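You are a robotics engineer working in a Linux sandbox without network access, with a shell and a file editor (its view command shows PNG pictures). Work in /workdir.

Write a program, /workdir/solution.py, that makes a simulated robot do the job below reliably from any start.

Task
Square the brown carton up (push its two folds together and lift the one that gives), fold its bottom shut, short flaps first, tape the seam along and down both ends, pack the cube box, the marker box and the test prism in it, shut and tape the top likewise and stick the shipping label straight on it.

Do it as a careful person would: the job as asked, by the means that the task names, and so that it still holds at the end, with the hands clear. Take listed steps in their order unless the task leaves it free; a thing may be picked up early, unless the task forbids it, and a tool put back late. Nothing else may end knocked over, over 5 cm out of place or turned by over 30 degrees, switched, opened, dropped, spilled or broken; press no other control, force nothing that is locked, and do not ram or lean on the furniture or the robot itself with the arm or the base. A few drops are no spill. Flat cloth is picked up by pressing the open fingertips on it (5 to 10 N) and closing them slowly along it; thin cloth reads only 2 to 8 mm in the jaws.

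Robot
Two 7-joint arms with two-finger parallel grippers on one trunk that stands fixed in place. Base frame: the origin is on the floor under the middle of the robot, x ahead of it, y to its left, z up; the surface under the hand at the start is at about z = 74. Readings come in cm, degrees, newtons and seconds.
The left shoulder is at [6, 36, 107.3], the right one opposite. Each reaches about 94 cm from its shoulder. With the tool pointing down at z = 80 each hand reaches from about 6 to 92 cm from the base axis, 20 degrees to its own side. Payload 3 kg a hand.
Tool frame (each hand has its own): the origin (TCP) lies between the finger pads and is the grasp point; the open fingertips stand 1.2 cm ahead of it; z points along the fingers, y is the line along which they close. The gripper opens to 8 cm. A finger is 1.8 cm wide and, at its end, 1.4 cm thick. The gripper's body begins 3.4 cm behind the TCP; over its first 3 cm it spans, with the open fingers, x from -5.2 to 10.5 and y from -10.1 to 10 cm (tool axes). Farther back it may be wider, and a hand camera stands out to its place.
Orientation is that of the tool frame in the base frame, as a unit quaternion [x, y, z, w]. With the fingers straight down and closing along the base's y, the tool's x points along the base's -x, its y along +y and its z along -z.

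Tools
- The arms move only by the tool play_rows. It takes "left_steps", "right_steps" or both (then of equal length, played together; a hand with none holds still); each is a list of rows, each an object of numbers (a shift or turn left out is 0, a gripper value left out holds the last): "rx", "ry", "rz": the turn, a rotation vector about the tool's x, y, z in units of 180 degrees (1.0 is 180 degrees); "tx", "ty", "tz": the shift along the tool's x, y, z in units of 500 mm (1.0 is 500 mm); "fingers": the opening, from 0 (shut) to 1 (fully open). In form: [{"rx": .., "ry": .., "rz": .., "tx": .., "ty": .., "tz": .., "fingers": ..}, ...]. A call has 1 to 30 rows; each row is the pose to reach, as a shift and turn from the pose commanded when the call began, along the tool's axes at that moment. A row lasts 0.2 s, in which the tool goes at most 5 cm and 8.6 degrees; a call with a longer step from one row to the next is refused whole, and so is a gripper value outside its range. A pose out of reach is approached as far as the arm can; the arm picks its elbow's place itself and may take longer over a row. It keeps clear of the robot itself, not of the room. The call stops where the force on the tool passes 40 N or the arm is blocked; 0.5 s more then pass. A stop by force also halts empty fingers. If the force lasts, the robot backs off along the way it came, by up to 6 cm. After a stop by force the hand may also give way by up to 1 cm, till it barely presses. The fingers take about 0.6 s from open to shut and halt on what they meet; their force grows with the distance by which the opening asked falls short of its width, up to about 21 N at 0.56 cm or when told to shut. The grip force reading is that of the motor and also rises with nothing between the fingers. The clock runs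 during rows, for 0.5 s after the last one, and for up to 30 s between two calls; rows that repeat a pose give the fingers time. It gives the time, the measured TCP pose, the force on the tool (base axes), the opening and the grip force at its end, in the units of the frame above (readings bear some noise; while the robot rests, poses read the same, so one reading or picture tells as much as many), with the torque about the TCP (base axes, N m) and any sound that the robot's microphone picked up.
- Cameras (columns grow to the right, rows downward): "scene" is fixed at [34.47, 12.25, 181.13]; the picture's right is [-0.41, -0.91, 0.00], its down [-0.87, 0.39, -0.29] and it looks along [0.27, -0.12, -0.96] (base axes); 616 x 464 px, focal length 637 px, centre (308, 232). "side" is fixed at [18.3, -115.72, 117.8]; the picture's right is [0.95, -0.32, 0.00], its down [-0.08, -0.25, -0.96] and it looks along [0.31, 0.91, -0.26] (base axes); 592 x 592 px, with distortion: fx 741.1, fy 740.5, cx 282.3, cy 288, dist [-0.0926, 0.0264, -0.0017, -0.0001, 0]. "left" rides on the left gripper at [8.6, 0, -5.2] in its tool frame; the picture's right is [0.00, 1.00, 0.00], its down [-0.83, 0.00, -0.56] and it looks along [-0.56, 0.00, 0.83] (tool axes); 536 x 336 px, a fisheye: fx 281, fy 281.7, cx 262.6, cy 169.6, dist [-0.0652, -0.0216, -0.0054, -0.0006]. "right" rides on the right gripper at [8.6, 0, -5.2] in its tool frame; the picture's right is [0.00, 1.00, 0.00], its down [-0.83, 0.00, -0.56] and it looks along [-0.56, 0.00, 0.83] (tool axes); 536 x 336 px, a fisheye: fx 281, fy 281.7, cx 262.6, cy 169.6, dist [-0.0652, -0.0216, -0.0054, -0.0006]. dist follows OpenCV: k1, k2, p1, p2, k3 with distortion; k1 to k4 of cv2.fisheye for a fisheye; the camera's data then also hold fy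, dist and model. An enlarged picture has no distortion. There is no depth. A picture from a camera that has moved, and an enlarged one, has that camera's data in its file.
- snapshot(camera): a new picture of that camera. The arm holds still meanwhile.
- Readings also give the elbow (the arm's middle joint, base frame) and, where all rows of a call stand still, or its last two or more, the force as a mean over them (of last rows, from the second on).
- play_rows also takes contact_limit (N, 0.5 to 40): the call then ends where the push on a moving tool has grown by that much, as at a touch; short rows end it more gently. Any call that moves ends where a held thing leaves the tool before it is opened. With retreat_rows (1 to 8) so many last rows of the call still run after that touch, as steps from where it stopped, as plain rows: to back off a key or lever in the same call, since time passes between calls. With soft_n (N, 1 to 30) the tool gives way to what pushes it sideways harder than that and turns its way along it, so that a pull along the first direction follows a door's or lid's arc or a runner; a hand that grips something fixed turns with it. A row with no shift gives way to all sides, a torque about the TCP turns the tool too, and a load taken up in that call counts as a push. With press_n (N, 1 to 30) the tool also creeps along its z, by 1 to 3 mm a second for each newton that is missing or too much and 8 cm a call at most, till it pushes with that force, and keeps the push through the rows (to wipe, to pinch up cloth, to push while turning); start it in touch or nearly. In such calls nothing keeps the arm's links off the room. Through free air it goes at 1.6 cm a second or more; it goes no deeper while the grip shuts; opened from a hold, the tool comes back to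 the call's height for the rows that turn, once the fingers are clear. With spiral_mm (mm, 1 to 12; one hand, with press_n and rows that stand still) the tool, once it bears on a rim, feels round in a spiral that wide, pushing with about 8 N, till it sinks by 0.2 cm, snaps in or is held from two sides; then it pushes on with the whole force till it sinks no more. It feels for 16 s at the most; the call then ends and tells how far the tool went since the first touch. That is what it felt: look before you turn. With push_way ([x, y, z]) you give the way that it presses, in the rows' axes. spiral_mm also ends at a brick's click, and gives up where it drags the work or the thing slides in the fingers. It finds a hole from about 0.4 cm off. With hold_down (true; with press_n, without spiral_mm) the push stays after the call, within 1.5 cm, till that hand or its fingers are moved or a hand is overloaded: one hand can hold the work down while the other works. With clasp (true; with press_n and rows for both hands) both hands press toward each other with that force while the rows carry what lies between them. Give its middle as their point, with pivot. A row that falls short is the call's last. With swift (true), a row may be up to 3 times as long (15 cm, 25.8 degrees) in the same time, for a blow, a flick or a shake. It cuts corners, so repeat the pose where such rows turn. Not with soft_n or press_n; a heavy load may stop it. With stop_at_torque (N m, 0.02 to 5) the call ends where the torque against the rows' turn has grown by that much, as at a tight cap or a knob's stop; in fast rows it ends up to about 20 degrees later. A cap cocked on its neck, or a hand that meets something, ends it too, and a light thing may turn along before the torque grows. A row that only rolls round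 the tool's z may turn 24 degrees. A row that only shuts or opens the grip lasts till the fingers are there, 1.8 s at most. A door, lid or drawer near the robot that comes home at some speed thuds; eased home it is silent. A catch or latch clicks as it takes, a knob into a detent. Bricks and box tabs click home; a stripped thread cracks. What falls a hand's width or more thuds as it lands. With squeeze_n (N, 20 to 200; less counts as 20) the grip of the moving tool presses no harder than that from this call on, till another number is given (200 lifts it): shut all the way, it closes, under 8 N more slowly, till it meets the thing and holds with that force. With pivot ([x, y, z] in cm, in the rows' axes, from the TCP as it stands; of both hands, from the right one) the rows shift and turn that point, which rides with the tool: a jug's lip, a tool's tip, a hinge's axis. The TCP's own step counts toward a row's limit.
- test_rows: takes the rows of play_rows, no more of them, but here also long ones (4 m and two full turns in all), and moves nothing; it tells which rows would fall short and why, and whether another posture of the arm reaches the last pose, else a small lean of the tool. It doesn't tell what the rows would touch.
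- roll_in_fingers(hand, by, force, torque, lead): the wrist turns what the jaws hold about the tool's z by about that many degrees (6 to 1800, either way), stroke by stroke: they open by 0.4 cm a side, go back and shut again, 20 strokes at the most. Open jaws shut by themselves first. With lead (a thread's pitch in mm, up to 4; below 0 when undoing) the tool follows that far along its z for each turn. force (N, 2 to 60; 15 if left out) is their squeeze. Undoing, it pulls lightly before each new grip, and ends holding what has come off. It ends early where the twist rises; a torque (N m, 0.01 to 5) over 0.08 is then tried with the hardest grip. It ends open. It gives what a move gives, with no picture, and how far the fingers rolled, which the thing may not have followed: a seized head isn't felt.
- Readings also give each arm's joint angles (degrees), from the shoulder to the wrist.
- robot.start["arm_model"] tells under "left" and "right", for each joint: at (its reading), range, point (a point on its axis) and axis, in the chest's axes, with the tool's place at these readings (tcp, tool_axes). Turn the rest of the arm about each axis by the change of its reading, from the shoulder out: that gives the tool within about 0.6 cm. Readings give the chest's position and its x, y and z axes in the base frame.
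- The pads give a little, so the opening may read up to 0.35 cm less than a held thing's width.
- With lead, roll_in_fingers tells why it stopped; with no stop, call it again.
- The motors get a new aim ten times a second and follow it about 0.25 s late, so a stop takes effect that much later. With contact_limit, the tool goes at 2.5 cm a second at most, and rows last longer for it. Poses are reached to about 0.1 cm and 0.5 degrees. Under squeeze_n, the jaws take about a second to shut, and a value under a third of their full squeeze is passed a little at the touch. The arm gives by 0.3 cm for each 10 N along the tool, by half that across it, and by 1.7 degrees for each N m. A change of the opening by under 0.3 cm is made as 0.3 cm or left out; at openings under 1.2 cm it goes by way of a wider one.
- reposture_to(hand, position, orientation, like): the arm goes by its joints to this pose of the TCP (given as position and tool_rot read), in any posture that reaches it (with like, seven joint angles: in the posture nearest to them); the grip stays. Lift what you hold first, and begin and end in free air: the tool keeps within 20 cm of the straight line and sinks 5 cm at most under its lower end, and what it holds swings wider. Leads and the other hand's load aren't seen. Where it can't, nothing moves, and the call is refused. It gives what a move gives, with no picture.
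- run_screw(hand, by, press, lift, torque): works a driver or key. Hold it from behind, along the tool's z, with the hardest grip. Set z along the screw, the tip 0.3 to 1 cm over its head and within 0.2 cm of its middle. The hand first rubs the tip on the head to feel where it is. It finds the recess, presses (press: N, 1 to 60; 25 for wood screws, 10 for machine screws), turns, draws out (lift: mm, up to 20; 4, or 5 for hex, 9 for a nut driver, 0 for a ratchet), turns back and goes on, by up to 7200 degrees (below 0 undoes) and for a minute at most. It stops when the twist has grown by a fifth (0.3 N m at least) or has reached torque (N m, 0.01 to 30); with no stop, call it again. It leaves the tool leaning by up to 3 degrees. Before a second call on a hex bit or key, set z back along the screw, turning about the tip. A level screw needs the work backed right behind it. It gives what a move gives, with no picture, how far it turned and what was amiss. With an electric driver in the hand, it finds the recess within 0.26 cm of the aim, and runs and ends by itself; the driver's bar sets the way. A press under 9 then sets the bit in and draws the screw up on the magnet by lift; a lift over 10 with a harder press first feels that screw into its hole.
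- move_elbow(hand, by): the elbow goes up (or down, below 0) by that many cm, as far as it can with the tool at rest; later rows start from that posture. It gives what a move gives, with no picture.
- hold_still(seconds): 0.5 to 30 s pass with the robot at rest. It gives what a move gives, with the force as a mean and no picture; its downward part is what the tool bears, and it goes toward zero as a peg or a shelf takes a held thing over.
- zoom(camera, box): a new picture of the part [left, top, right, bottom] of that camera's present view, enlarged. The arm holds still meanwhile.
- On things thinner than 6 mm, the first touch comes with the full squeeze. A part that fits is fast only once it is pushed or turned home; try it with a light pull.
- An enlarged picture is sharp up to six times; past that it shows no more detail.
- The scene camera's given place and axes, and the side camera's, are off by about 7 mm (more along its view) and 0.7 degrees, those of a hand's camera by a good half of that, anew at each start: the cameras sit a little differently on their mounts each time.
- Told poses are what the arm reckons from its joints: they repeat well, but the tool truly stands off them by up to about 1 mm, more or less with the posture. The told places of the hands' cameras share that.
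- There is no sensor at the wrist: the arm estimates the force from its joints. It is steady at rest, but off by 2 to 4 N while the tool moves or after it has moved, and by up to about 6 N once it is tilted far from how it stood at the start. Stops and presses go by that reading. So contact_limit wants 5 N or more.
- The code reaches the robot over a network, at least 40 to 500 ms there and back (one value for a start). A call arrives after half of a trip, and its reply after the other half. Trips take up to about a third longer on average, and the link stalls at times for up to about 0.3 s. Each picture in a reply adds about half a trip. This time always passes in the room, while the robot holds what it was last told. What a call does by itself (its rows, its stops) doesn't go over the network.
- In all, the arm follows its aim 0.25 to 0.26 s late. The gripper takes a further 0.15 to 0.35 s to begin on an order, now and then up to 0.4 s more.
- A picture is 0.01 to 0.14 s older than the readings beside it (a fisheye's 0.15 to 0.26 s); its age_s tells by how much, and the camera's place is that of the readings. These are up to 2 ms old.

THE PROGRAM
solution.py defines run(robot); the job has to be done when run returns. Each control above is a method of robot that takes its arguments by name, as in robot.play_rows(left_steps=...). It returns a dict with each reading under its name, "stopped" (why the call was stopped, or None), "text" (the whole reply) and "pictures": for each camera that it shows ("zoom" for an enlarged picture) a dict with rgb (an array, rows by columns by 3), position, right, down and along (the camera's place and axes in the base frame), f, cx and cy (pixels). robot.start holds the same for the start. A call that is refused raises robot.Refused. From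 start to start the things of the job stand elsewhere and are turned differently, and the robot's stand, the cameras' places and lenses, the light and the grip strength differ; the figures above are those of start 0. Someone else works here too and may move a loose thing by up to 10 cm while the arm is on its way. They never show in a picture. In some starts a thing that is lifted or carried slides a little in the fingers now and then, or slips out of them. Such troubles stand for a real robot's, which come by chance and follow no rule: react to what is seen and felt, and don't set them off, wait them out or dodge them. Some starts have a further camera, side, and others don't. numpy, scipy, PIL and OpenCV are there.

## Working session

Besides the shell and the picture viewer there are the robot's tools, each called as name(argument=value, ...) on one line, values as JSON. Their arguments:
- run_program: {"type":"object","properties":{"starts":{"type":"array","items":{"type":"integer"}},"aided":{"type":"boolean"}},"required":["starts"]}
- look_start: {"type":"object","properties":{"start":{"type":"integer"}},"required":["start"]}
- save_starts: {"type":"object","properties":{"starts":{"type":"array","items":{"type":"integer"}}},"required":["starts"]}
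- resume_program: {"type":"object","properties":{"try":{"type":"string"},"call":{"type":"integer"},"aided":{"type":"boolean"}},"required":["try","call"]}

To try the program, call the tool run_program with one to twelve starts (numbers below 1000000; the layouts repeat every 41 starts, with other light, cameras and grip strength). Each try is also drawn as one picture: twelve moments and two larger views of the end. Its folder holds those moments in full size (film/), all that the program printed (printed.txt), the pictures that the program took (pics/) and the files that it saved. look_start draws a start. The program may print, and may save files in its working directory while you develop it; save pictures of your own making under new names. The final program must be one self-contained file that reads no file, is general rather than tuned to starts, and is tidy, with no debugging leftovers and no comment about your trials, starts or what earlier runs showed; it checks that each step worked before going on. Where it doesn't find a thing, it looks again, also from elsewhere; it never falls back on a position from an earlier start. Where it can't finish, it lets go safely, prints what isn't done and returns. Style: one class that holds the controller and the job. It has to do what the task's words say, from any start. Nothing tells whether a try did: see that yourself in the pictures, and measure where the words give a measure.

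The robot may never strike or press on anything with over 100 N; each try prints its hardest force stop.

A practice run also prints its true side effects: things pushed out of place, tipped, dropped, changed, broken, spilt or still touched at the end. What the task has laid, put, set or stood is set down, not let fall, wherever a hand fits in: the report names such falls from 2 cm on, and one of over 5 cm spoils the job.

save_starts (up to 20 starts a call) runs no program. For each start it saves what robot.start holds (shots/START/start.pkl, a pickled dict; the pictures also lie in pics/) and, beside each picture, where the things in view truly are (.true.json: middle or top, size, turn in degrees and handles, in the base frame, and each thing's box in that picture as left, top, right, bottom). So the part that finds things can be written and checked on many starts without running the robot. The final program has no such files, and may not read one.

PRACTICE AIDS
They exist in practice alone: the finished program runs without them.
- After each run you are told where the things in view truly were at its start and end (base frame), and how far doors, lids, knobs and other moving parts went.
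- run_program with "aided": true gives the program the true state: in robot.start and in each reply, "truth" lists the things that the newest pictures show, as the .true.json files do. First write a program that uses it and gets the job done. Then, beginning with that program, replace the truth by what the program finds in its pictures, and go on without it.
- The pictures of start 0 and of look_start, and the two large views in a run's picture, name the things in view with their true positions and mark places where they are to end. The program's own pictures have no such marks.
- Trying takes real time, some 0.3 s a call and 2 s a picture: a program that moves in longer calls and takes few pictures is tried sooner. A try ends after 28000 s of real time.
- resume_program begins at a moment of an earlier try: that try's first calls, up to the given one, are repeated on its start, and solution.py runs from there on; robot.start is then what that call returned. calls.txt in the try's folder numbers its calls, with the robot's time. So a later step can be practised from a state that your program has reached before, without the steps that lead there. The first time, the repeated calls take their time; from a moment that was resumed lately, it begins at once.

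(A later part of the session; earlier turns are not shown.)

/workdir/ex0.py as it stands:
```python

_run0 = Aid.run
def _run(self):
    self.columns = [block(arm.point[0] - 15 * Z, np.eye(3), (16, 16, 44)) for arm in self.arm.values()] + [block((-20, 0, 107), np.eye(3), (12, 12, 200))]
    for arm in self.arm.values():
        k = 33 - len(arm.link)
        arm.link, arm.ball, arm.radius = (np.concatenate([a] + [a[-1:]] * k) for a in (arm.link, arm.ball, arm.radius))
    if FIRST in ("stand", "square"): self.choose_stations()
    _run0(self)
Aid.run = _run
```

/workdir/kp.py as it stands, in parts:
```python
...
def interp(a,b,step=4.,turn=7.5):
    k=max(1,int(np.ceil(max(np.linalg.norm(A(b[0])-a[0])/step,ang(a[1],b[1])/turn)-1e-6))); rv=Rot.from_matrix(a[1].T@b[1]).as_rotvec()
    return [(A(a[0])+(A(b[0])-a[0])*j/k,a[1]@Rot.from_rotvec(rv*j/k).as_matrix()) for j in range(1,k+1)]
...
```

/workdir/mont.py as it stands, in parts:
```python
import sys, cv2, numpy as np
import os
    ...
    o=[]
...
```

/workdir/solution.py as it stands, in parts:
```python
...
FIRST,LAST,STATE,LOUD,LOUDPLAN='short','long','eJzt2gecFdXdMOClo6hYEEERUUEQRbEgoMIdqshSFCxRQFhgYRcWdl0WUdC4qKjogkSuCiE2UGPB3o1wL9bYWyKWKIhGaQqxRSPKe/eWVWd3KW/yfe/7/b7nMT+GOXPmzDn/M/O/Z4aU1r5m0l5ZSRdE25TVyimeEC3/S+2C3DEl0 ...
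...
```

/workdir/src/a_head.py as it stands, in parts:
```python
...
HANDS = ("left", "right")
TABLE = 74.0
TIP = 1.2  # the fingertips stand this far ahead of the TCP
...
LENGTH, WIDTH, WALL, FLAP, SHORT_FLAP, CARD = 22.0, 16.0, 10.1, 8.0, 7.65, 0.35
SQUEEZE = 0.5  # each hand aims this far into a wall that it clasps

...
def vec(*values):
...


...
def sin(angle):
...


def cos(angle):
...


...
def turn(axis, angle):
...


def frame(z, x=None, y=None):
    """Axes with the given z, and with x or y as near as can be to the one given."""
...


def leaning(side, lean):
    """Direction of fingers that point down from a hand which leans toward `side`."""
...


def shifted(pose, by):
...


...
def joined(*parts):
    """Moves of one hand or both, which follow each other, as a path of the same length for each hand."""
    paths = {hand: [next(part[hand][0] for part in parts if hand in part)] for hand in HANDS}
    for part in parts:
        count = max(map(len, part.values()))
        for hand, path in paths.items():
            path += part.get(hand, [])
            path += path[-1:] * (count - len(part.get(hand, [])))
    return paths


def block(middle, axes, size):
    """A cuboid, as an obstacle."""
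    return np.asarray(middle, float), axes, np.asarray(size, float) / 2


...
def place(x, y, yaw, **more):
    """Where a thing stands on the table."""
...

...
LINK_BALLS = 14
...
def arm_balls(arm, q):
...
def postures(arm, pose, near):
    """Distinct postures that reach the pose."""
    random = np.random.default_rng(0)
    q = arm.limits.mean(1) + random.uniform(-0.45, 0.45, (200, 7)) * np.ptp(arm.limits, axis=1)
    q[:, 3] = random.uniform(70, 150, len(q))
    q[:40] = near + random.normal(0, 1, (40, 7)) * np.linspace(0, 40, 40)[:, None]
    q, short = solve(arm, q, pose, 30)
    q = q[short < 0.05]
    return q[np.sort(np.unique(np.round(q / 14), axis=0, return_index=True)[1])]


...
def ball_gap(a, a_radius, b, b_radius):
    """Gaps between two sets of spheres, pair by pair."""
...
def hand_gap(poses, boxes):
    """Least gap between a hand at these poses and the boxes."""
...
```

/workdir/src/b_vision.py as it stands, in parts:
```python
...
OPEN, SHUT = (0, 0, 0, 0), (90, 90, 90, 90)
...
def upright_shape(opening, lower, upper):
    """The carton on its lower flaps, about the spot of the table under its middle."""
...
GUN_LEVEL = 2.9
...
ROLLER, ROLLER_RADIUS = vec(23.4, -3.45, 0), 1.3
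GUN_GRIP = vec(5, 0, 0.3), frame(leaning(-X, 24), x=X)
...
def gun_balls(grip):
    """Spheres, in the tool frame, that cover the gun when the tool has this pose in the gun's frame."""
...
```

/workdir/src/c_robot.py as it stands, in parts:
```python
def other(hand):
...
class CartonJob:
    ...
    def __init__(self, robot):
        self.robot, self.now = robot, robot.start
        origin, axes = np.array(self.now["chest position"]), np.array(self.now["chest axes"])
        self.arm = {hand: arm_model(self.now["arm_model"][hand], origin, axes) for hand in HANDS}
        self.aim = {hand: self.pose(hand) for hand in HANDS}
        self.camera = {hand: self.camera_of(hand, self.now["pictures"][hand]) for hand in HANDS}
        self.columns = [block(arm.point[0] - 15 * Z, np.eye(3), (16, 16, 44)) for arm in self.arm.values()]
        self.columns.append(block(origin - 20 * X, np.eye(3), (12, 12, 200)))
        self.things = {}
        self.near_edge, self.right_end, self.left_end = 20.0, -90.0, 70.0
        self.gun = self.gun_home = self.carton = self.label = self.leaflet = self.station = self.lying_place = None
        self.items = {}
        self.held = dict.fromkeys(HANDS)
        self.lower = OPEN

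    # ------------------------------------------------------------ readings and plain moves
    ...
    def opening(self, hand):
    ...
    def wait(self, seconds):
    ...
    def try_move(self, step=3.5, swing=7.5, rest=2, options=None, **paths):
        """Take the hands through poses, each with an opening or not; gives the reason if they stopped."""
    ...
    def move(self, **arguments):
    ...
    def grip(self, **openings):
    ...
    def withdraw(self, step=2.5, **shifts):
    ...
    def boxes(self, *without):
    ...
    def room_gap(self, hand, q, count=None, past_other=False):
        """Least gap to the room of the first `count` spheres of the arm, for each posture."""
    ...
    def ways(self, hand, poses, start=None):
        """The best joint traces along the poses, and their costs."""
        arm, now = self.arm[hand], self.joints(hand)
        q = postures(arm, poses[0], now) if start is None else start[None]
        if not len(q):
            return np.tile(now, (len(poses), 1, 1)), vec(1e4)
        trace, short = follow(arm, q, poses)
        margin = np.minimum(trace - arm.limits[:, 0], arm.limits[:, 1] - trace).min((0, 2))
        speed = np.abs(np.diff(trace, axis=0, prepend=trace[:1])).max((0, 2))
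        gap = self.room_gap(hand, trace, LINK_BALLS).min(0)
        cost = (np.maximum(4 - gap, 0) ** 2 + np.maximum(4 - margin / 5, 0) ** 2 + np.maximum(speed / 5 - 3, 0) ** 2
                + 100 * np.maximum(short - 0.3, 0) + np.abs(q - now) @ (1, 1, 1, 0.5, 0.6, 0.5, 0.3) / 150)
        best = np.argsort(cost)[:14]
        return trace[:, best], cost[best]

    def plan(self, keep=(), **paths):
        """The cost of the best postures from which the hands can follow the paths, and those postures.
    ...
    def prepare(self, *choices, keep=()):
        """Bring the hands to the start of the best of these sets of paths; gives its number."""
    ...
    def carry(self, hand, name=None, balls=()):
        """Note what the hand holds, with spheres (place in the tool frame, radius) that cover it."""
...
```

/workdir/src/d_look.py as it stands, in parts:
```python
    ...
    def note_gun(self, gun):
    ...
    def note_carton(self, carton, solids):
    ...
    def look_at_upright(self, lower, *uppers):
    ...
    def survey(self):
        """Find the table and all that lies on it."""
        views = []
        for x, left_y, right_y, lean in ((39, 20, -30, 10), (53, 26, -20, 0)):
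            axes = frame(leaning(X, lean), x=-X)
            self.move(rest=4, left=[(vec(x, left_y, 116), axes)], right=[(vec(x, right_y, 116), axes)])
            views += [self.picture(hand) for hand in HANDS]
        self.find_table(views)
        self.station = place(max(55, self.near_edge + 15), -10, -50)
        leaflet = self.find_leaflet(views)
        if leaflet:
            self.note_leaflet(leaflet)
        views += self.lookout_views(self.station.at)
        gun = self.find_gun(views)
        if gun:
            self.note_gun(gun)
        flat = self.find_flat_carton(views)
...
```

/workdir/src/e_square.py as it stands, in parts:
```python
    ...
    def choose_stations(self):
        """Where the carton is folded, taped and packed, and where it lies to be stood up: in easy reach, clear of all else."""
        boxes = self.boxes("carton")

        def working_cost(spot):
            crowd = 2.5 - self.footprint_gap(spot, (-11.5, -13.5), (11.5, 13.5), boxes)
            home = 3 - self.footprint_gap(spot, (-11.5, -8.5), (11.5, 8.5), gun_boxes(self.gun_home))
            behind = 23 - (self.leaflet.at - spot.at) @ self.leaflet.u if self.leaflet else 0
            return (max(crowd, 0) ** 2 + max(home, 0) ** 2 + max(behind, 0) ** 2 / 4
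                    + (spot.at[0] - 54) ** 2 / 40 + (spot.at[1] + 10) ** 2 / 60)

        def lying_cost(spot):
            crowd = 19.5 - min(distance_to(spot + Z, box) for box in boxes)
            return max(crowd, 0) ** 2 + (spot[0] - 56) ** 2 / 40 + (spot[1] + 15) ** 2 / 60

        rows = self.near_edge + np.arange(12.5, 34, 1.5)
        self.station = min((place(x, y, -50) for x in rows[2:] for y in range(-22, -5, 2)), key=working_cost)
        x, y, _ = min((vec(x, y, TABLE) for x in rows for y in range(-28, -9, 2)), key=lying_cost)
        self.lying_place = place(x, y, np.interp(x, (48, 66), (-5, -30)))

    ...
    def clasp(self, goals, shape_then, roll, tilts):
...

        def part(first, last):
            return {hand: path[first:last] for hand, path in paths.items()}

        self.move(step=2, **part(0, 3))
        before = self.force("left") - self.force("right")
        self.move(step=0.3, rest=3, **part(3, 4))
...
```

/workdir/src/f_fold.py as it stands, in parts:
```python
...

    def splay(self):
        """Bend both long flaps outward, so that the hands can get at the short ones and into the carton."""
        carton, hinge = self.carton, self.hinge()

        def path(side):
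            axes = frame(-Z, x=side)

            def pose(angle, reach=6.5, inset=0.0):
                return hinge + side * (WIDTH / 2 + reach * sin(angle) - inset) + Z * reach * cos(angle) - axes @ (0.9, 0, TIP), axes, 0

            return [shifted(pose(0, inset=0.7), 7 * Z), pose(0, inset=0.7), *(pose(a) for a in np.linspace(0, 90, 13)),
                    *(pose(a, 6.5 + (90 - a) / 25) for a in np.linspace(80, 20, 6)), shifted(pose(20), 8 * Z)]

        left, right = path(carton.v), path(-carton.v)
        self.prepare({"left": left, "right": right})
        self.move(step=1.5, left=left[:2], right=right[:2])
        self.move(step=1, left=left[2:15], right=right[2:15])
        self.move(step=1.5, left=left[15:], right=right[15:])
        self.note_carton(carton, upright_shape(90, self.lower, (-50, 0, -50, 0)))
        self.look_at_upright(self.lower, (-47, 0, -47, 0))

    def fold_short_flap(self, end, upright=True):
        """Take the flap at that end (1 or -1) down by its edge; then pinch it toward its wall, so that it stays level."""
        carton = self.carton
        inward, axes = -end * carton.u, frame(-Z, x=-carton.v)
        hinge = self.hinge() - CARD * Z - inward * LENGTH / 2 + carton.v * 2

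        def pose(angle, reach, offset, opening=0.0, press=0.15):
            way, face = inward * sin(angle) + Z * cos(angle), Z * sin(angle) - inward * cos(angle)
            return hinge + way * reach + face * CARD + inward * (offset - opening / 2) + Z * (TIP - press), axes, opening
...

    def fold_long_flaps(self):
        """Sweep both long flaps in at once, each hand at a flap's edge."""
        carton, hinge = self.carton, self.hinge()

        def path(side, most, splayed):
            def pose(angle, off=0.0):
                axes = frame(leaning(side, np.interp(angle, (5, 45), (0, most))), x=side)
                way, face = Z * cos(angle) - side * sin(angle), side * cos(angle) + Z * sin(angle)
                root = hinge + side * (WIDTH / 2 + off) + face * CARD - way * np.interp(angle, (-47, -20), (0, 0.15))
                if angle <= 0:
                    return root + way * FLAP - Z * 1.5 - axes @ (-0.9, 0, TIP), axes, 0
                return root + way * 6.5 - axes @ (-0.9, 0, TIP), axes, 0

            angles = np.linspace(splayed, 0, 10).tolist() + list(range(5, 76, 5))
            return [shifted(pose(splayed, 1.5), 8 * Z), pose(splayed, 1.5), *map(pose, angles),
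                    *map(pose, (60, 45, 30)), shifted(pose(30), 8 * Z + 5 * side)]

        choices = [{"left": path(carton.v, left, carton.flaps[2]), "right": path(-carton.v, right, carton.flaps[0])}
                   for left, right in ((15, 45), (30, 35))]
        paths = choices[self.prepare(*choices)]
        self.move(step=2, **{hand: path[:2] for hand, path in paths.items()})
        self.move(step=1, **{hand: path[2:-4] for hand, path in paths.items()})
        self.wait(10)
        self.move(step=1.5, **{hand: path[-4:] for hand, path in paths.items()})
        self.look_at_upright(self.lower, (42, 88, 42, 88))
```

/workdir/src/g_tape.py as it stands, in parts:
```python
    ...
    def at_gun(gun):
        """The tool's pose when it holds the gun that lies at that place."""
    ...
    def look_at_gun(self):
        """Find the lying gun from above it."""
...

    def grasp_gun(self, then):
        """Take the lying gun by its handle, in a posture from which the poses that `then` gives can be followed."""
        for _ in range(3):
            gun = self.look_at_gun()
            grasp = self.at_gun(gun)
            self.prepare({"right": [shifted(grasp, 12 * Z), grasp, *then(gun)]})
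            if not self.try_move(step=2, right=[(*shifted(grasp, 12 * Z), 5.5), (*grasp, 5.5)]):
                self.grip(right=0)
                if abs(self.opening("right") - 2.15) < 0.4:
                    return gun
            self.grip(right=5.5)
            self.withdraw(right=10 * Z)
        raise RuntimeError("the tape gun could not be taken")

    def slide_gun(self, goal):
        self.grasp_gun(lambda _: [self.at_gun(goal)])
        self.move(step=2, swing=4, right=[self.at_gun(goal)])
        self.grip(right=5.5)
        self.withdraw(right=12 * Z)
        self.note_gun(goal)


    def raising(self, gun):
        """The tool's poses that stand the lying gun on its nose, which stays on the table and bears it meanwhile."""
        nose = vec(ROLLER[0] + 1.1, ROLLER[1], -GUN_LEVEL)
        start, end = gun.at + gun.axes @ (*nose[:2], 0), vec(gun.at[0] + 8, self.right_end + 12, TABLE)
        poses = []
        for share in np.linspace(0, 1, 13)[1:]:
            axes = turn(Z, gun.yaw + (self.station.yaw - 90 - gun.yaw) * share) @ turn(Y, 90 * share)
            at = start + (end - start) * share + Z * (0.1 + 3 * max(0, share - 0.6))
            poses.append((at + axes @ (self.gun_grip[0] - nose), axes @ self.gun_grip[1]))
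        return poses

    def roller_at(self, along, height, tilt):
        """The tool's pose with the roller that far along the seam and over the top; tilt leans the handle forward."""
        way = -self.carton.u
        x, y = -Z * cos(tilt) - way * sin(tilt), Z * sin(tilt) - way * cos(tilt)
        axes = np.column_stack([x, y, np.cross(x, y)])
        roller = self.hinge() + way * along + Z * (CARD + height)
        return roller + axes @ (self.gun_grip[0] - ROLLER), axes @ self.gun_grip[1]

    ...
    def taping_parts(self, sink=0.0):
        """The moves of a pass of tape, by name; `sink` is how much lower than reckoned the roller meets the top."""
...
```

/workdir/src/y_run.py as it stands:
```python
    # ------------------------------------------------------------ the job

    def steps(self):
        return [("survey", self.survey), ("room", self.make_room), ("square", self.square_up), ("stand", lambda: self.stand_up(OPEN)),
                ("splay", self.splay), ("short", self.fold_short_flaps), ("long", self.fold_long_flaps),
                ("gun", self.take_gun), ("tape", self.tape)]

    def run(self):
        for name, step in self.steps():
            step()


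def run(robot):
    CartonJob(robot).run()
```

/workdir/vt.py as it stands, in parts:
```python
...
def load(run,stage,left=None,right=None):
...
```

```bash
cd /workdir; python - <<'E'
import re
s=open('src/f_fold.py').read()
a=s.index('    def splay(self):'); b=s.index('    def fold_short_flap(self')
s=s[:a]+'''    def at_long_flaps(self, path, leans):
        """Bring a hand to each long flap, in the way that suits the arms best; gives their paths."""
        choices = [{hand: path(2, far), other(hand): path(0, near)} for hand in HANDS for far, near in leans]
        return choices[self.prepare(*choices)]

    def splay(self):
        """Bend both long flaps outward, so that the hands can get at the short ones and into the carton."""
        carton, hinge = self.carton, self.hinge()

        def path(flap, most):
            side = carton.v * (flap - 1)

            def pose(angle, reach=6.5, inset=0.0):
                axes = frame(leaning(side, np.interp(angle, (10, 60), (0, most))), x=side)
                tip = hinge + side * (WIDTH / 2 + reach * sin(angle) - inset) + Z * reach * cos(angle)
                return tip - axes @ (0.9, 0, TIP), axes, 0

            return [shifted(pose(0, inset=0.7), 7 * Z), pose(0, inset=0.7), *(pose(a) for a in np.linspace(0, 90, 13)),
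                    *(pose(a, 6.5 + (90 - a) / 25) for a in np.linspace(80, 20, 6)), shifted(pose(20), 8 * Z)]

        paths = self.at_long_flaps(path, ((0, 0), (-20, 0)))
        self.move(step=1.5, **part(paths, 0, 2))
        self.move(step=1, **part(paths, 2, 15))
        self.move(step=1.5, **part(paths, 15, None))
        self.note_carton(carton, upright_shape(90, self.lower, (-50, 0, -50, 0)))
        self.look_at_upright(self.lower, (-47, 0, -47, 0))

'''+s[b:]
a=s.index('    def fold_long_flaps(self):')
s=s[:a]+'''    def fold_long_flaps(self):
        """Sweep both long flaps in at once, each hand at a flap's edge."""
        carton, hinge = self.carton, self.hinge()

        def path(flap, leans):
            side, splayed = carton.v * (flap - 1), carton.flaps[flap]

            def pose(angle, off=0.0):
                axes = frame(leaning(side, np.interp(angle, (-45, 0, 5, 45), (leans[0], 0, 0, leans[1]))), x=side)
                way, face = Z * cos(angle) - side * sin(angle), side * cos(angle) + Z * sin(angle)
                root = hinge + side * (WIDTH / 2 + off) + face * CARD - way * np.interp(angle, (-47, -20), (0, 0.15))
                if angle <= 0:
                    return root + way * FLAP + axes @ (0.9, 0, 1.5 - TIP), axes, 0
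                edge = 0.9 * np.clip(axes[:, 0] @ face * 8, -1, 1)
                return root + way * np.interp(angle, (20, 60), (6.5, 4.7)) + axes @ (edge, 0, -TIP), axes, 0

            angles = np.linspace(splayed, 0, 10).tolist() + list(range(5, 86, 5))
            return [shifted(pose(splayed, 1.5), 8 * Z), pose(splayed, 1.5), *map(pose, angles),
                    *map(pose, (60, 45, 30)), shifted(pose(30), 8 * Z + 5 * side)]

        paths = self.at_long_flaps(path, [((first, far), (0, near)) for first in (0, -12) for far, near in ((0, 52), (15, 45), (30, 35))])
        self.move(step=2, **part(paths, 0, 2))
        self.move(step=1, **part(paths, 2, -4))
        self.wait(10)
        self.move(step=1.5, **part(paths, -4, None))
        self.look_at_upright(self.lower, (50, 88, 50, 88))
'''
open('src/f_fold.py','w').write(s)
s=open('src/a_head.py').read()
s=s.replace('''def block(middle''','''def part(paths, first, last):
    return {hand: path[first:last] for hand, path in paths.items()}


def block(middle''')
s=s.replace('''SQUEEZE = 0.5''','''STATION_YAW = -72.0  # heading of the seam while the carton is folded and taped
SQUEEZE = 0.5''')
open('src/a_head.py','w').write(s)
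s=open('src/e_square.py').read()
s=s.replace('''
        def part(first, last):
            return {hand: path[first:last] for hand, path in paths.items()}

''','')
s=re.sub(r'\*\*part\((-?\d)',r'**part(paths, \1',s)
s=s.replace('''        self.station = min((place(x, y, -50) for x in rows[2:] for y in range(-22, -5, 2)), key=working_cost)''','''        self.station = min((place(x, y, STATION_YAW) for x in rows - 1.5 for y in range(-18, -3, 2)), key=working_cost)''')
s=s.replace("(spot.at[0] - 54) ** 2 / 40 + (spot.at[1] + 10) ** 2 / 60)","(spot.at[0] - 53) ** 2 / 20 + (spot.at[1] + 10) ** 2 / 60)")
open('src/e_square.py','w').write(s)
s=open('src/d_look.py').read()
s=s.replace("self.station = place(max(55, self.near_edge + 15), -10, -50)","self.station = place(max(55, self.near_edge + 15), -10, STATION_YAW)")
open('src/d_look.py','w').write(s)
E
grep -n "part" src/*.py | grep -v "parts\b" | head -40
cat > /tmp/q.py <<'E'
import sys; sys.path.insert(0,'/workdir')
import vt
from vt import *
j=load('044_start0','short',[34,-31,-2,139,3,64,-26],[16,-44,-12,147,-2,71,-51])
j.things={}
class Done(Exception): pass
def prep(*choices,keep=()):
    P=[j.plan(keep,**p) for p in choices]; b=np.argmin([c for c,_ in P])
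    print('   ',[round(min(c,999)) for c,_ in P],{h:t[0].round().astype(int).tolist() for h,t in P[b][1].items()},flush=True); raise Done
j.prepare=prep
for lower in (OPEN,SHUT):
  for x,y in ((52,-10),(58,-10),(64,-10)):
    j.lower=lower; j.note_carton(place(x,y,-72,flaps=(-47,88,-47,88)),upright_shape(90,lower,(-47,0,-47,0)))
    print(lower,x,y)
    for f in (j.splay,lambda:j.fold_short_flap(1),lambda:j.fold_short_flap(-1),j.fold_long_flaps):
        try: f()
        except Done: pass
E
OMP_NUM_THREADS=1 python /tmp/q.py
```

```text
src/a_head.py:102:        count = max(map(len, part.values()))
src/a_head.py:104:            path += part.get(hand, [])
src/a_head.py:105:            path += path[-1:] * (count - len(part.get(hand, [])))
src/a_head.py:109:def part(paths, first, last):
src/d_look.py:41:        """Add the tones to a picture, and the part of it that the robot hides."""
src/d_look.py:137:        def first_off(part, axis, candidates, values):
src/d_look.py:138:            share = ((off * part).sum(axis) + 1) / ((seen * part).sum(axis) + 1)
src/d_look.py:147:        """The leaflet, by its lower part, which stands out against the table."""
src/e_square.py:181:        self.move(step=2, **part(paths, 0, 3))
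src/e_square.py:183:        self.move(step=0.3, rest=3, **part(paths, 3, 4))
src/e_square.py:186:        self.move(step=1.2, swing=4, **part(paths, 4, -3))
src/e_square.py:187:        self.move(step=0.3, **part(paths, -3, -2))
src/e_square.py:188:        self.move(step=0.6, rest=0, **part(paths, -2, -1))
src/e_square.py:190:        self.move(step=2.5, rest=0, **part(paths, -1, None))
src/f_fold.py:28:        self.move(step=1.5, **part(paths, 0, 2))
src/f_fold.py:29:        self.move(step=1, **part(paths, 2, 15))
src/f_fold.py:30:        self.move(step=1.5, **part(paths, 15, None))
src/f_fold.py:96:        self.move(step=2, **part(paths, 0, 2))
src/f_fold.py:97:        self.move(step=1, **part(paths, 2, -4))
src/f_fold.py:99:        self.move(step=1.5, **part(paths, -4, None))
(0, 0, 0, 0) 52 -10
    [79, 79, 95, 88] {'left': [9, 30, 40, 85, -19, 73, -111], 'right': [38, -14, -7, 134, -2, 60, 15]}
    [1] {'right': [22, -2, -6, 120, 0, 61, -1]}
    [1] {'right': [35, 6, 6, 111, -1, 63, 23]}
    [31, 29, 28, 45, 43, 42, 34, 32, 32, 35, 33, 33] {'left': [5, 47, 48, 65, -34, 81, -114], 'right': [98, -56, -55, 149, -44, 77, 54]}
(0, 0, 0, 0) 58 -10
    [98, 98, 95, 86] {'left': [41, 21, 6, 91, -2, 69, 66], 'right': [-24, 30, 61, 95, -27, 72, -156]}
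    [1] {'right': [21, 8, -7, 108, 1, 64, -4]}
    [1] {'right': [34, 14, 3, 100, -1, 66, 20]}
    [999, 999, 999, 50, 50, 332, 27, 25, 29, 32, 31, 33] {'left': [77, 16, -25, 102, 7, 63, 68], 'right': [-6, 51, 55, 62, -40, 84, -157]}
(0, 0, 0, 0) 64 -10
    [706, 155, 85, 75] {'left': [39, 30, 5, 77, -3, 73, 62], 'right': [-22, 52, 74, 77, -49, 86, -151]}
    [1] {'right': [17, 19, -4, 93, 1, 68, -5]}
    [2] {'right': [39, 23, -6, 86, 2, 71, 15]}
    [999, 999, 999, 999, 999, 999, 999, 999, 999, 28, 148, 999] {'left': [69, 23, -22, 93, 9, 67, 63], 'right': [-7, 59, 62, 56, -54, 76, -157]}
(90, 90, 90, 90) 52 -10
    [68, 68, 81, 81] {'left': [6, 35, 43, 91, -25, 64, -107], 'right': [40, -8, -9, 140, -2, 47, 14]}
    [1] {'right': [23, 3, -6, 126, 0, 50, -2]}
    [1] {'right': [35, 11, 6, 117, -1, 53, 24]}
    [38, 34, 33, 37, 34, 32, 30, 28, 28, 21, 19, 19] {'left': [78, 15, -19, 115, 6, 51, 73], 'right': [-20, 39, 56, 100, -44, 51, -145]}
(90, 90, 90, 90) 58 -10
    [81, 81, 79, 72] {'left': [41, 24, 6, 97, -3, 59, 66], 'right': [-26, 38, 63, 100, -37, 65, -150]}
    [1] {'right': [16, 13, -1, 114, 0, 54, -3]}
    [2] {'right': [34, 18, 3, 106, -1, 56, 20]}
    [35, 33, 78, 44, 42, 79, 24, 24, 23, 30, 29, 31] {'left': [59, 19, -5, 108, 2, 53, 71], 'right': [-6, 53, 50, 70, -39, 74, -156]}
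(90, 90, 90, 90) 64 -10
    [428, 107, 84, 73] {'left': [40, 32, 4, 84, -2, 64, 62], 'right': [-22, 52, 66, 84, -48, 75, -150]}
    [1] {'right': [18, 22, -5, 100, 2, 58, -6]}
    [2] {'right': [30, 27, 4, 93, -2, 61, 17]}
    [999, 999, 999, 999, 999, 999, 98, 94, 955, 29, 30, 956] {'left': [68, 27, -20, 98, 10, 57, 62], 'right': [-6, 58, 51, 64, -48, 65, -156]}
```

```bash
cd /workdir; sed -i 's/^def part(paths, first, last):/def stretch(paths, first, last):/' src/a_head.py; sed -i 's/\*\*part(paths/**stretch(paths/' src/e_square.py src/f_fold.py; grep "plan" runs/044_start0/log.txt runs/045_start0/log.txt | cut -c1-200
cat >> vt.py <<'E'
def why(j,tr):
    o=''
    for h,t in tr.items():
        arm=j.arm[h]; m=np.minimum(t-arm.limits[:,0],arm.limits[:,1]-t); g=j.room_gap(h,t,LINK_BALLS)
        o+=f"{h[0]}{t[0].round().astype(int).tolist()} margin {m.min():.0f}(j{m.min(0).argmin()+1}) gap {g.min():.1f}@{g.argmin()} sp {np.abs(np.diff(t,axis=0)).max():.0f} | "
    if len(tr)==2:
        G=ball_gap(arm_balls(j.arm['left'],tr['left']),j.arm['left'].radius,arm_balls(j.arm['right'],tr['right']),j.arm['right'].radius); G[:,14:,14:]=99
        i=np.unravel_index(G.argmin(),G.shape); o+=f'mutual {G.min():.1f} at {[int(a) for a in i]} of {len(G)}'
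    return o
E
sed -i "s/{h:t\[0\].round().astype(int).tolist() for h,t in P\[b\]\[1\].items()}/why(j,P[b][1])/; s/for f in (j.splay,lambda:j.fold_short_flap(1),lambda:j.fold_short_flap(-1),j.fold_long_flaps)/for f in (j.splay,j.fold_long_flaps)/" /tmp/q.py; OMP_NUM_THREADS=1 python /tmp/q.py
```

```text
runs/044_start0/log.txt:## plan ['right'] 921.6 [array([-31, -97, 112, 148, 164,   8,  38])]
runs/044_start0/log.txt:## plan ['right'] 16.6 [array([  62,   -7,  -16,  164, -133,   65,   72])]
runs/044_start0/log.txt:## plan ['right'] 345.8 [array([-35, -79, 103, 150, 152,  11,  31])]
runs/044_start0/log.txt:## plan ['right'] 6.6 [array([ -26,  -29,   70,  156, -132,   25,   86])]
runs/044_start0/log.txt:## plan ['left', 'right'] 1.6 [array([  31,   17,    2,  112,   19,   42, -156]), array([ 18,   8,  -7, 123,  24,  49,  -9])]
runs/044_start0/log.txt:## plan ['left', 'right'] 1.7 [array([  31,   17,    2,  112,   19,   42, -156]), array([ 24,   1,  -6, 140,  45,  16, -32])]
runs/044_start0/log.txt:## plan ['left', 'right'] 1.8 [array([  26,   27,    3,   95,   26,   68, -156]), array([ 24,   1,  -6, 140,  45,  16, -32])]
runs/044_start0/log.txt:## plan ['right'] 0.9 [array([ -6,   5, -12, 150,  90,  80, -64])]
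runs/044_start0/log.txt:## plan ['right'] 3.6 [array([  72,  -81, -103,  157,   -2,   19, -190])]
runs/044_start0/log.txt:## plan ['right'] 0.8 [array([  6,  -3, -18, 151,  85,  66, -56])]
runs/044_start0/log.txt:## plan ['right'] 2.4 [array([  73,  -70,  -96,  158,   -6,   16, -178])]
runs/044_start0/log.txt:## plan ['right'] 0.9 [array([ -6,   5, -12, 150,  90,  80, -64])]
runs/044_start0/log.txt:## plan ['right'] 3.6 [array([  72,  -81, -103,  157,   -2,   19, -190])]
runs/044_start0/log.txt:## plan ['right'] 0.8 [array([  6,  -3, -18, 151,  85,  66, -56])]
runs/044_start0/log.txt:## plan ['right'] 2.4 [array([  73,  -70,  -96,  158,   -6,   16, -178])]
runs/044_start0/log.txt:## plan ['left', 'right'] 20.7 [array([  0,  31,  48,  86, -24,  73, -88]), array([ 25, -10,   2, 130,   0,  60, -14])]
runs/044_start0/log.txt:## plan ['right'] 1.4 [array([ 20,  11,  -3, 104,   1,  65, -24])]
runs/044_start0/log.txt:## plan ['right'] 1.5 [array([ 35,   4,   4, 113,   0,  63,   1])]
runs/044_start0/log.txt:## plan ['left', 'right'] 11.1 [array([   6,   37,   34,   74,  -20,   75, -102]), array([-53, -63,  63, 141,  53,  84, -57])]
runs/044_start0/log.txt:## plan ['left', 'right'] 10.9 [array([   6,   37,   34,   74,  -20,   75, -102]), array([-45, -51,  60, 142,  44,  75, -50])]
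runs/045_start0/log.txt:## plan ['right'] 1.7 [array([ 20,  11,  -3, 104,   1,  65, -24])]
runs/045_start0/log.txt:## plan ['right'] 1.9 [array([ 35,   4,   5, 114,   0,  63,   1])]
runs/045_start0/log.txt:## plan ['left', 'right'] 10.7 [array([   6,   37,   34,   73,  -21,   76, -102]), array([-51, -59,  62, 142,  50,  81, -55])]
runs/045_start0/log.txt:## plan ['left', 'right'] 10.5 [array([   6,   37,   34,   73,  -21,   76, -102]), array([-45, -51,  60, 142,  44,  75, -51])]
runs/045_start0/log.txt:## plan ['right'] 1.4 [array([  16,   43,   -9,   48,   15,  134, -166])]
(0, 0, 0, 0) 52 -10
    [79, 79, 95, 88] l[9, 30, 40, 85, -19, 73, -111] margin 55(j2) gap 7.4@15 sp 4 | r[38, -14, -7, 134, -2, 60, 15] margin 18(j4) gap 5.1@15 sp 5 | mutual -3.8 at [0, 10, 13] of 24
    [31, 29, 28, 45, 43, 42, 34, 32, 32, 35, 33, 33] l[5, 47, 48, 65, -34, 81, -114] margin 43(j2) gap 6.0@29 sp 10 | r[98, -56, -55, 149, -44, 77, 54] margin 19(j4) gap 5.1@29 sp 15 | mutual -0.0 at [13, 10, 13] of 37
(0, 0, 0, 0) 58 -10
    [98, 98, 95, 86] l[41, 21, 6, 91, -2, 69, 66] margin 46(j7) gap 7.4@15 sp 5 | r[-24, 30, 61, 95, -27, 72, -156] margin 53(j7) gap 5.1@15 sp 8 | mutual -4.1 at [0, 13, 11] of 24
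    [999, 999, 999, 50, 50, 332, 27, 25, 29, 32, 31, 33] l[77, 16, -25, 102, 7, 63, 68] margin 20(j7) gap 3.5@29 sp 9 | r[-6, 51, 55, 62, -40, 84, -157] margin 45(j2) gap 7.7@29 sp 10 | mutual 0.4 at [13, 13, 11] of 37
(0, 0, 0, 0) 64 -10
    [706, 155, 85, 75] l[39, 30, 5, 77, -3, 73, 62] margin 51(j7) gap 7.4@15 sp 5 | r[-22, 52, 74, 77, -49, 86, -151] margin 38(j2) gap 5.1@15 sp 7 | mutual -3.5 at [0, 13, 11] of 24
    [999, 999, 999, 999, 999, 999, 999, 999, 999, 28, 148, 999] l[69, 23, -22, 93, 9, 67, 63] margin 20(j7) gap 2.7@29 sp 7 | r[-7, 59, 62, 56, -54, 76, -157] margin 37(j2) gap 8.1@29 sp 11 | mutual 0.2 at [13, 13, 11] of 38
(90, 90, 90, 90) 52 -10
    [68, 68, 81, 81] l[6, 35, 43, 91, -25, 64, -107] margin 47(j2) gap 7.4@15 sp 4 | r[40, -8, -9, 140, -2, 47, 14] margin 16(j4) gap 4.2@16 sp 6 | mutual -3.1 at [0, 10, 13] of 24
    [38, 34, 33, 37, 34, 32, 30, 28, 28, 21, 19, 19] l[78, 15, -19, 115, 6, 51, 73] margin 20(j7) gap 5.1@29 sp 7 | r[-20, 39, 56, 100, -44, 51, -145] margin 47(j2) gap 6.0@29 sp 7 | mutual 1.0 at [13, 13, 11] of 37
(90, 90, 90, 90) 58 -10
    [81, 81, 79, 72] l[41, 24, 6, 97, -3, 59, 66] margin 45(j7) gap 7.4@15 sp 4 | r[-26, 38, 63, 100, -37, 65, -150] margin 49(j2) gap 5.4@15 sp 7 | mutual -3.4 at [0, 13, 11] of 24
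    [35, 33, 78, 44, 42, 79, 24, 24, 23, 30, 29, 31] l[59, 19, -5, 108, 2, 53, 71] margin 20(j7) gap 5.1@29 sp 8 | r[-6, 53, 50, 70, -39, 74, -156] margin 40(j2) gap 6.0@29 sp 11 | mutual 0.5 at [36, 12, 4] of 37
(90, 90, 90, 90) 64 -10
    [428, 107, 84, 73] l[40, 32, 4, 84, -2, 64, 62] margin 51(j7) gap 7.4@15 sp 4 | r[-22, 52, 66, 84, -48, 75, -150] margin 36(j2) gap 5.2@15 sp 7 | mutual -3.4 at [0, 13, 11] of 24
    [999, 999, 999, 999, 999, 999, 98, 94, 955, 29, 30, 956] l[68, 27, -20, 98, 10, 57, 62] margin 21(j7) gap 2.7@29 sp 6 | r[-6, 58, 51, 64, -48, 65, -156] margin 36(j2) gap 8.1@29 sp 8 | mutual 0.1 at [13, 13, 11] of 38
```

```bash
cd /workdir; python - <<'E'
s=open('src/f_fold.py').read()
s=s.replace('''        def path(flap, most):
            side = carton.v * (flap - 1)

            def pose(angle, reach=6.5, inset=0.0):
                axes = frame(leaning(side, np.interp(angle, (10, 60), (0, most))), x=side)
                tip = hinge + side * (WIDTH / 2 + reach * sin(angle) - inset) + Z * reach * cos(angle)
                return tip - axes @ (0.9, 0, TIP), axes, 0

            return [shifted(pose(0, inset=0.7), 7 * Z), pose(0, inset=0.7), *(pose(a) for a in np.linspace(0, 90, 13)),
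                    *(pose(a, 6.5 + (90 - a) / 25) for a in np.linspace(80, 20, 6)), shifted(pose(20), 8 * Z)]

        paths = self.at_long_flaps(path, ((0, 0), (-20, 0)))
''','''        def path(flap, leans):
            side = carton.v * (flap - 1)

            def pose(angle, reach=6.5, inset=0.0):
                lean = np.interp(angle, (10, 60), leans)
                axes = frame(leaning(side, lean), x=side)
                inset += (FLAP - reach) * sin(max(lean - angle, 0))
                tip = hinge + side * (WIDTH / 2 + reach * sin(angle) - inset) + Z * reach * cos(angle)
                return tip - axes @ (0.9, 0, TIP), axes, 0

            start = pose(0, inset=0.7)
            return [shifted(start, -7 * start[1][:, 2]), start, *(pose(a) for a in np.linspace(0, 90, 13)),
                    *(pose(a, 6.5 + (90 - a) / 25) for a in np.linspace(80, 20, 6)), shifted(pose(20), 8 * Z)]

        paths = self.at_long_flaps(path, (((0, 0), (20, 0)), ((-8, -20), (28, 0))))
''')
s=s.replace("np.interp(angle, (-45, 0, 5, 45), (leans[0], 0, 0, leans[1]))","np.interp(angle, (-45, -10, 0, 20, 45), (leans[0], 0, 0, 0.65 * leans[1], leans[1]))")
open('src/f_fold.py','w').write(s)
E
OMP_NUM_THREADS=1 python /tmp/q.py
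```

```text
(0, 0, 0, 0) 52 -10
    [20, 20, 14, 3] l[64, 9, -5, 111, -32, 57, 94] margin 22(j7) gap 7.4@15 sp 8 | r[131, -55, -81, 114, -61, 78, -131] margin 22(j1) gap 5.8@15 sp 4 | mutual 4.4 at [2, 13, 11] of 24
    [29, 24, 22, 40, 35, 33, 24, 22, 49, 24, 23, 52] l[5, 47, 48, 65, -34, 81, -114] margin 42(j4) gap 6.0@29 sp 12 | r[102, -61, -57, 148, -48, 81, 57] margin 18(j4) gap 4.9@35 sp 15 | mutual 0.7 at [12, 10, 13] of 36
(0, 0, 0, 0) 58 -10
    [29, 21, 16, 16] l[51, 15, 2, 101, -23, 58, 82] margin 35(j7) gap 7.4@15 sp 5 | r[-17, 25, 50, 96, -20, 69, -160] margin 49(j7) gap 7.4@15 sp 4 | mutual 1.4 at [2, 13, 11] of 24
    [999, 999, 999, 40, 85, 571, 18, 30, 121, 23, 45, 119] l[88, 18, -37, 102, 12, 64, 65] margin 23(j7) gap 2.7@29 sp 8 | r[-6, 51, 55, 62, -40, 84, -157] margin 45(j2) gap 8.1@29 sp 8 | mutual 1.3 at [12, 13, 11] of 37
(0, 0, 0, 0) 64 -10
    [641, 31, 13, 17] l[48, 22, 1, 92, -22, 60, 76] margin 40(j7) gap 7.4@15 sp 5 | r[-18, 43, 61, 78, -37, 80, -155] margin 37(j2) gap 7.4@15 sp 5 | mutual 1.8 at [2, 13, 11] of 24
    [999, 999, 999, 999, 999, 999, 999, 999, 999, 20, 345, 999] l[69, 23, -22, 93, 9, 67, 63] margin 20(j7) gap 2.7@29 sp 8 | r[-7, 59, 62, 56, -54, 76, -157] margin 37(j2) gap 8.1@29 sp 11 | mutual 1.1 at [12, 13, 11] of 37
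(90, 90, 90, 90) 52 -10
    [15, 10, 10, 6] l[85, 16, -28, 116, -28, 46, 95] margin 23(j7) gap 7.4@15 sp 9 | r[-45, 33, 80, 121, -45, 52, -140] margin 52(j2) gap 5.8@15 sp 6 | mutual 3.5 at [2, 13, 11] of 24
    [39, 33, 26, 39, 32, 26, 21, 19, 18, 14, 12, 12] l[78, 15, -19, 115, 6, 51, 73] margin 19(j7) gap 5.1@29 sp 8 | r[-20, 39, 56, 100, -44, 51, -145] margin 47(j2) gap 6.0@29 sp 8 | mutual 2.0 at [12, 13, 11] of 36
(90, 90, 90, 90) 58 -10
    [21, 16, 11, 10] l[52, 20, 2, 108, -37, 49, 96] margin 20(j7) gap 7.4@15 sp 7 | r[-31, 32, 64, 110, -38, 52, -148] margin 50(j2) gap 5.4@15 sp 4 | mutual 2.3 at [2, 13, 11] of 24
    [28, 25, 345, 35, 32, 344, 17, 16, 96, 21, 20, 108] l[77, 21, -24, 107, 10, 54, 66] margin 22(j7) gap 3.5@29 sp 7 | r[-6, 53, 50, 70, -39, 74, -156] margin 41(j2) gap 7.7@29 sp 8 | mutual 1.5 at [12, 13, 11] of 37
(90, 90, 90, 90) 64 -10
    [322, 28, 13, 15] l[49, 26, -2, 97, -23, 51, 80] margin 37(j7) gap 7.4@15 sp 5 | r[-16, 44, 54, 85, -37, 70, -155] margin 34(j2) gap 7.4@15 sp 5 | mutual 1.8 at [2, 13, 11] of 24
    [999, 999, 999, 999, 999, 999, 99, 105, 999, 21, 94, 798] l[68, 27, -20, 98, 10, 57, 62] margin 20(j7) gap 2.7@29 sp 8 | r[-6, 58, 51, 64, -48, 65, -156] margin 36(j2) gap 8.1@29 sp 8 | mutual 1.0 at [12, 13, 11] of 37
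```

```bash
cd /workdir; python - <<'E'
s=open('src/a_head.py').read()
s=s.replace('''    """Moves of one hand or both, which follow each other, as a path of the same length for each hand."""
    paths = {hand: [next(part[hand][0] for part in parts if hand in part)] for hand in HANDS}
''','''    """Moves of one hand or both, which follow each other, as a path of the same length for each hand."""
    paths = {hand: [next(part[hand][0] for part in parts if hand in part)]
             for hand in HANDS if any(hand in part for part in parts)}
''')
s=s.replace('''(200, 7)''','''(300, 7)''').replace("np.round(q / 14)","np.round(q / 11)")
open('src/a_head.py','w').write(s)
s=open('src/c_robot.py').read()
s=s.replace("best = np.argsort(cost)[:14]","best = np.argsort(cost)[:20]")
s=s.replace("        self.lower = OPEN\n","        self.lower, self.gun_grip = OPEN, GUN_GRIP\n")
open('src/c_robot.py','w').write(s)
s=open('src/g_tape.py').read()
a=s.index('    def grasp_gun'); b=s.index('    def roller_at')
s=s[:a]+'''    def grasp_gun(self, then):
        """Take the lying gun by its handle; of the lists of moves that then(gun) offers, gives the one that suits best."""
        for _ in range(3):
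            gun = self.look_at_gun()
            grasp, choices = self.at_gun(gun), then(gun)
            down = [(*shifted(grasp, 12 * Z), 5.5), (*grasp, 5.5)]
            best = self.prepare(*(joined({"right": down}, *moves) for moves in choices))
            if not self.try_move(step=2, right=down):
                self.grip(right=0)
                if abs(self.opening("right") - 2.15) < 0.4:
                    self.gun_grip = GUN_GRIP
                    return choices[best]
            self.grip(right=5.5)
            self.withdraw(right=10 * Z)
        raise RuntimeError("the tape gun could not be taken")

    def release_gun(self, gun):
        self.grip(right=5.5)
        self.carry("right")
        self.note_gun(gun)
        self.withdraw(right=12 * Z)

    def slide_gun(self, goal):
        slide, = self.grasp_gun(lambda _: [[{"right": [self.at_gun(goal)]}]])
        self.move(step=2, swing=4, **slide)
        self.release_gun(goal)

    def raising(self, gun, spot, by, delay):
        """The tool's poses that stand the lying gun on its nose, which slides on the table to the spot and bears it meanwhile."""
        nose = vec(ROLLER[0] + 1.1, ROLLER[1], -GUN_LEVEL)
        start, poses = gun.at + gun.axes @ (*nose[:2], 0), []
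        for share in np.linspace(0, 1, 17):
            pitch = share ** delay
            axes = turn(Z, gun.yaw + by * share) @ turn(Y, 90 * pitch)
            at = start + (vec(*spot, TABLE) - start) * share + Z * (0.1 * (share > 0) + 3 * max(0, pitch - 0.6))
            poses.append((at + axes @ (self.gun_grip[0] - nose), axes @ self.gun_grip[1]))
        return poses + [shifted(poses[-1], 18 * Z)]

    def take_gun(self):
        """Take the gun up, nose down; gives the poses by which it went."""
        def then(gun):
            by = (self.carton.yaw - 90 - gun.yaw) % 360
            ways = [self.raising(gun, (gun.at[0] + ahead, y), turn_by, delay)
                    for ahead, y in ((12, -47), (18, self.right_end + 12)) for turn_by, delay in ((by - 360, 2), (by - 360, 1), (by, 1))]
            return [[{"right": way}, *self.taping_parts().values()] for way in ways if hand_gap(way, self.boxes("tape gun")) > 1]

        way = self.grasp_gun(then)[0]["right"]
        self.move(step=2, swing=5, right=way)
        self.carry("right", "tape gun", gun_balls(self.gun_grip))
        return way

    def lay_gun_down(self, way):
        self.move(step=2.5, swing=5, right=way[-1:])
        self.move(step=1.5, right=way[-2:-1])
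        self.move(step=2, swing=5, right=way[-2::-1])
        self.release_gun(self.gun)

'''+s[b:]
s=s.rstrip('\n')+'''

    def lay_tape(self):
        """One pass: up the first end, along the seam and down the other end, where the blade cuts the tape."""
        parts = self.taping_parts()
        for name, step in (("above", 2), ("close", 0.8), ("hold", 0.4), ("lower", 1.5), ("first end", 0.5), ("over", 0.6)):
            self.move(step=step, swing=4, **parts[name])
        self.try_move(step=0.12, rest=0, options={"contact_limit": 7}, **parts["touch"])
        sink = self.roller_at(-10.6, ROLLER_RADIUS - 0.2, -3)[0][2] - self.pose("right")[0][2]
        print("sink", sink)
        parts = self.taping_parts(sink)
        for name, step in (("first half", 0.6), ("change", 2), ("steady", 0.4), ("second half", 0.6), ("round", 0.8),
                           ("second end", 0.5), ("cut", 0.5), ("leave", 1.5)):
            self.move(step=step, swing=4, **parts[name])

    def tape(self):
        way = self.take_gun()
        self.lay_tape()
        self.lay_gun_down(way)
        self.note_carton(self.carton, upright_shape(90, self.lower, SHUT))
        self.look_at_upright(self.lower, SHUT)

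'''
open('src/g_tape.py','w').write(s)
s=open('src/y_run.py').read()
s=s.replace('''("gun", self.take_gun), ("tape", self.tape)]''','''("tape", self.tape), ("turn", self.turn_over), ("splay2", self.splay)]''')
open('src/y_run.py','w').write(s)
E
cat >> ex0.py <<'E'
E
sed -i 's/    if FIRST in ("stand", "square"): self.choose_stations()/    self.gun_grip = GUN_GRIP\n    if FIRST in ("stand", "square"): self.choose_stations()/' ex0.py
cat > /tmp/q.py <<'E'
import sys; sys.path.insert(0,'/workdir')
import vt
from vt import *
j=load('044_start0','short',[34,-31,-2,139,3,64,-26],[16,-44,-12,147,-2,71,-51])
j.gun_grip=GUN_GRIP
class Done(Exception): pass
def prep(*choices,keep=()):
    t=time.time(); P=[j.plan(keep,**p) for p in choices]; b=np.argmin([c for c,_ in P])
    print('   ',[round(min(c,999)) for c,_ in P],why(j,P[b][1]),'%.1fs'%(time.time()-t),flush=True); raise Done
j.prepare=prep; j.look_at_gun=lambda: j.gun
j.things={}
for lower in (OPEN,SHUT):
  for x,gx in ((52,40),(52,50),(58,50),(58,60),(64,62)):
    j.lower=lower; j.note_carton(place(x,-10,-72,flaps=(50,88,50,88)),upright_shape(90,lower,(50,88,50,88))); j.note_gun(place(gx,-65,0))
    print(lower,x,gx)
    try: j.take_gun()
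    except Done: pass
E
OMP_NUM_THREADS=1 python /tmp/q.py
```

```text
(0, 0, 0, 0) 52 40
    [12, 94, 267, 127, 53, 241] l[26, 4, 14, 120, 2, 52, -33] margin 24(j7) gap 8.8@52 sp 13 | r[-129, 51, 78, 144, -76, 29, -172] margin 7(j2) gap 5.6@105 sp 22 | mutual 2.2 at [73, 13, 19] of 119 6.2s
(0, 0, 0, 0) 52 50
    [25, 45, 266, 74, 27, 268] l[37, 3, 3, 120, 3, 52, -34] margin 21(j7) gap 8.8@51 sp 13 | r[-111, 60, 75, 129, -80, 37, -166] margin 9(j2) gap 5.6@104 sp 29 | mutual 2.2 at [72, 13, 19] of 118 5.9s
(0, 0, 0, 0) 58 50
    [17, 51, 193, 15, 25, 256] l[38, 11, -2, 110, 4, 55, -38] margin 27(j7) gap 8.8@54 sp 12 | r[-111, 60, 75, 129, -80, 37, -166] margin 8(j2) gap 9.4@107 sp 17 | mutual 2.2 at [75, 13, 19] of 121 6.0s
(0, 0, 0, 0) 58 60
    [42, 115, 280, 609, 605, 276] l[38, 11, -2, 110, 4, 55, -38] margin 27(j7) gap 8.8@51 sp 12 | r[-95, 68, 74, 112, -81, 45, -165] margin 12(j2) gap 9.4@104 sp 26 | mutual 2.2 at [72, 13, 19] of 118 5.4s
(0, 0, 0, 0) 64 62
    [26, 173, 393, 999, 999, 999] l[28, 20, 6, 98, 1, 58, -39] margin 39(j7) gap 8.8@51 sp 11 | r[-92, 73, 76, 108, -84, 49, -165] margin 2(j2) gap 9.4@5 sp 19 | mutual 2.2 at [72, 13, 19] of 118 5.6s
(90, 90, 90, 90) 52 40
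    [20, 236, 430, 28, 68, 322] l[32, 10, 9, 125, 2, 41, -33] margin 27(j7) gap 8.8@52 sp 14 | r[-129, 51, 78, 144, -76, 29, -172] margin 0(j2) gap 3.1@58 sp 16 | mutual 2.2 at [73, 13, 19] of 119 6.2s
(90, 90, 90, 90) 52 50
    [26, 216, 436, 23, 25, 427] l[37, 10, 3, 125, 3, 41, -34] margin 22(j7) gap 8.8@54 sp 14 | r[-111, 60, 75, 129, -80, 37, -166] margin 3(j2) gap 5.6@107 sp 22 | mutual 2.2 at [75, 13, 19] of 121 6.1s
(90, 90, 90, 90) 58 50
    [26, 198, 436, 21, 26, 435] l[36, 17, 0, 114, 4, 45, -38] margin 30(j7) gap 8.8@54 sp 12 | r[-111, 60, 75, 129, -80, 37, -166] margin 4(j2) gap 4.7@60 sp 21 | mutual 2.2 at [75, 13, 19] of 121 6.1s
(90, 90, 90, 90) 58 60
    [50, 183, 436, 789, 999, 438] l[36, 17, 0, 114, 4, 45, -38] margin 30(j7) gap 8.8@51 sp 12 | r[-95, 68, 74, 112, -81, 45, -165] margin 4(j2) gap 7.3@57 sp 26 | mutual 2.2 at [72, 13, 19] of 118 5.1s
(90, 90, 90, 90) 64 62
    [25, 41, 518, 999, 999, 999] l[28, 25, 7, 102, 1, 49, -39] margin 32(j2) gap 8.8@51 sp 11 | r[-92, 73, 76, 108, -84, 49, -165] margin 3(j2) gap 4.7@57 sp 21 | mutual 2.2 at [72, 13, 19] of 118 5.6s
```

```bash
cd /workdir; ./mk first=stand last=tape from=041_start0:square ex0.py plans
```

```text
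resume 041_start0 call 42
```

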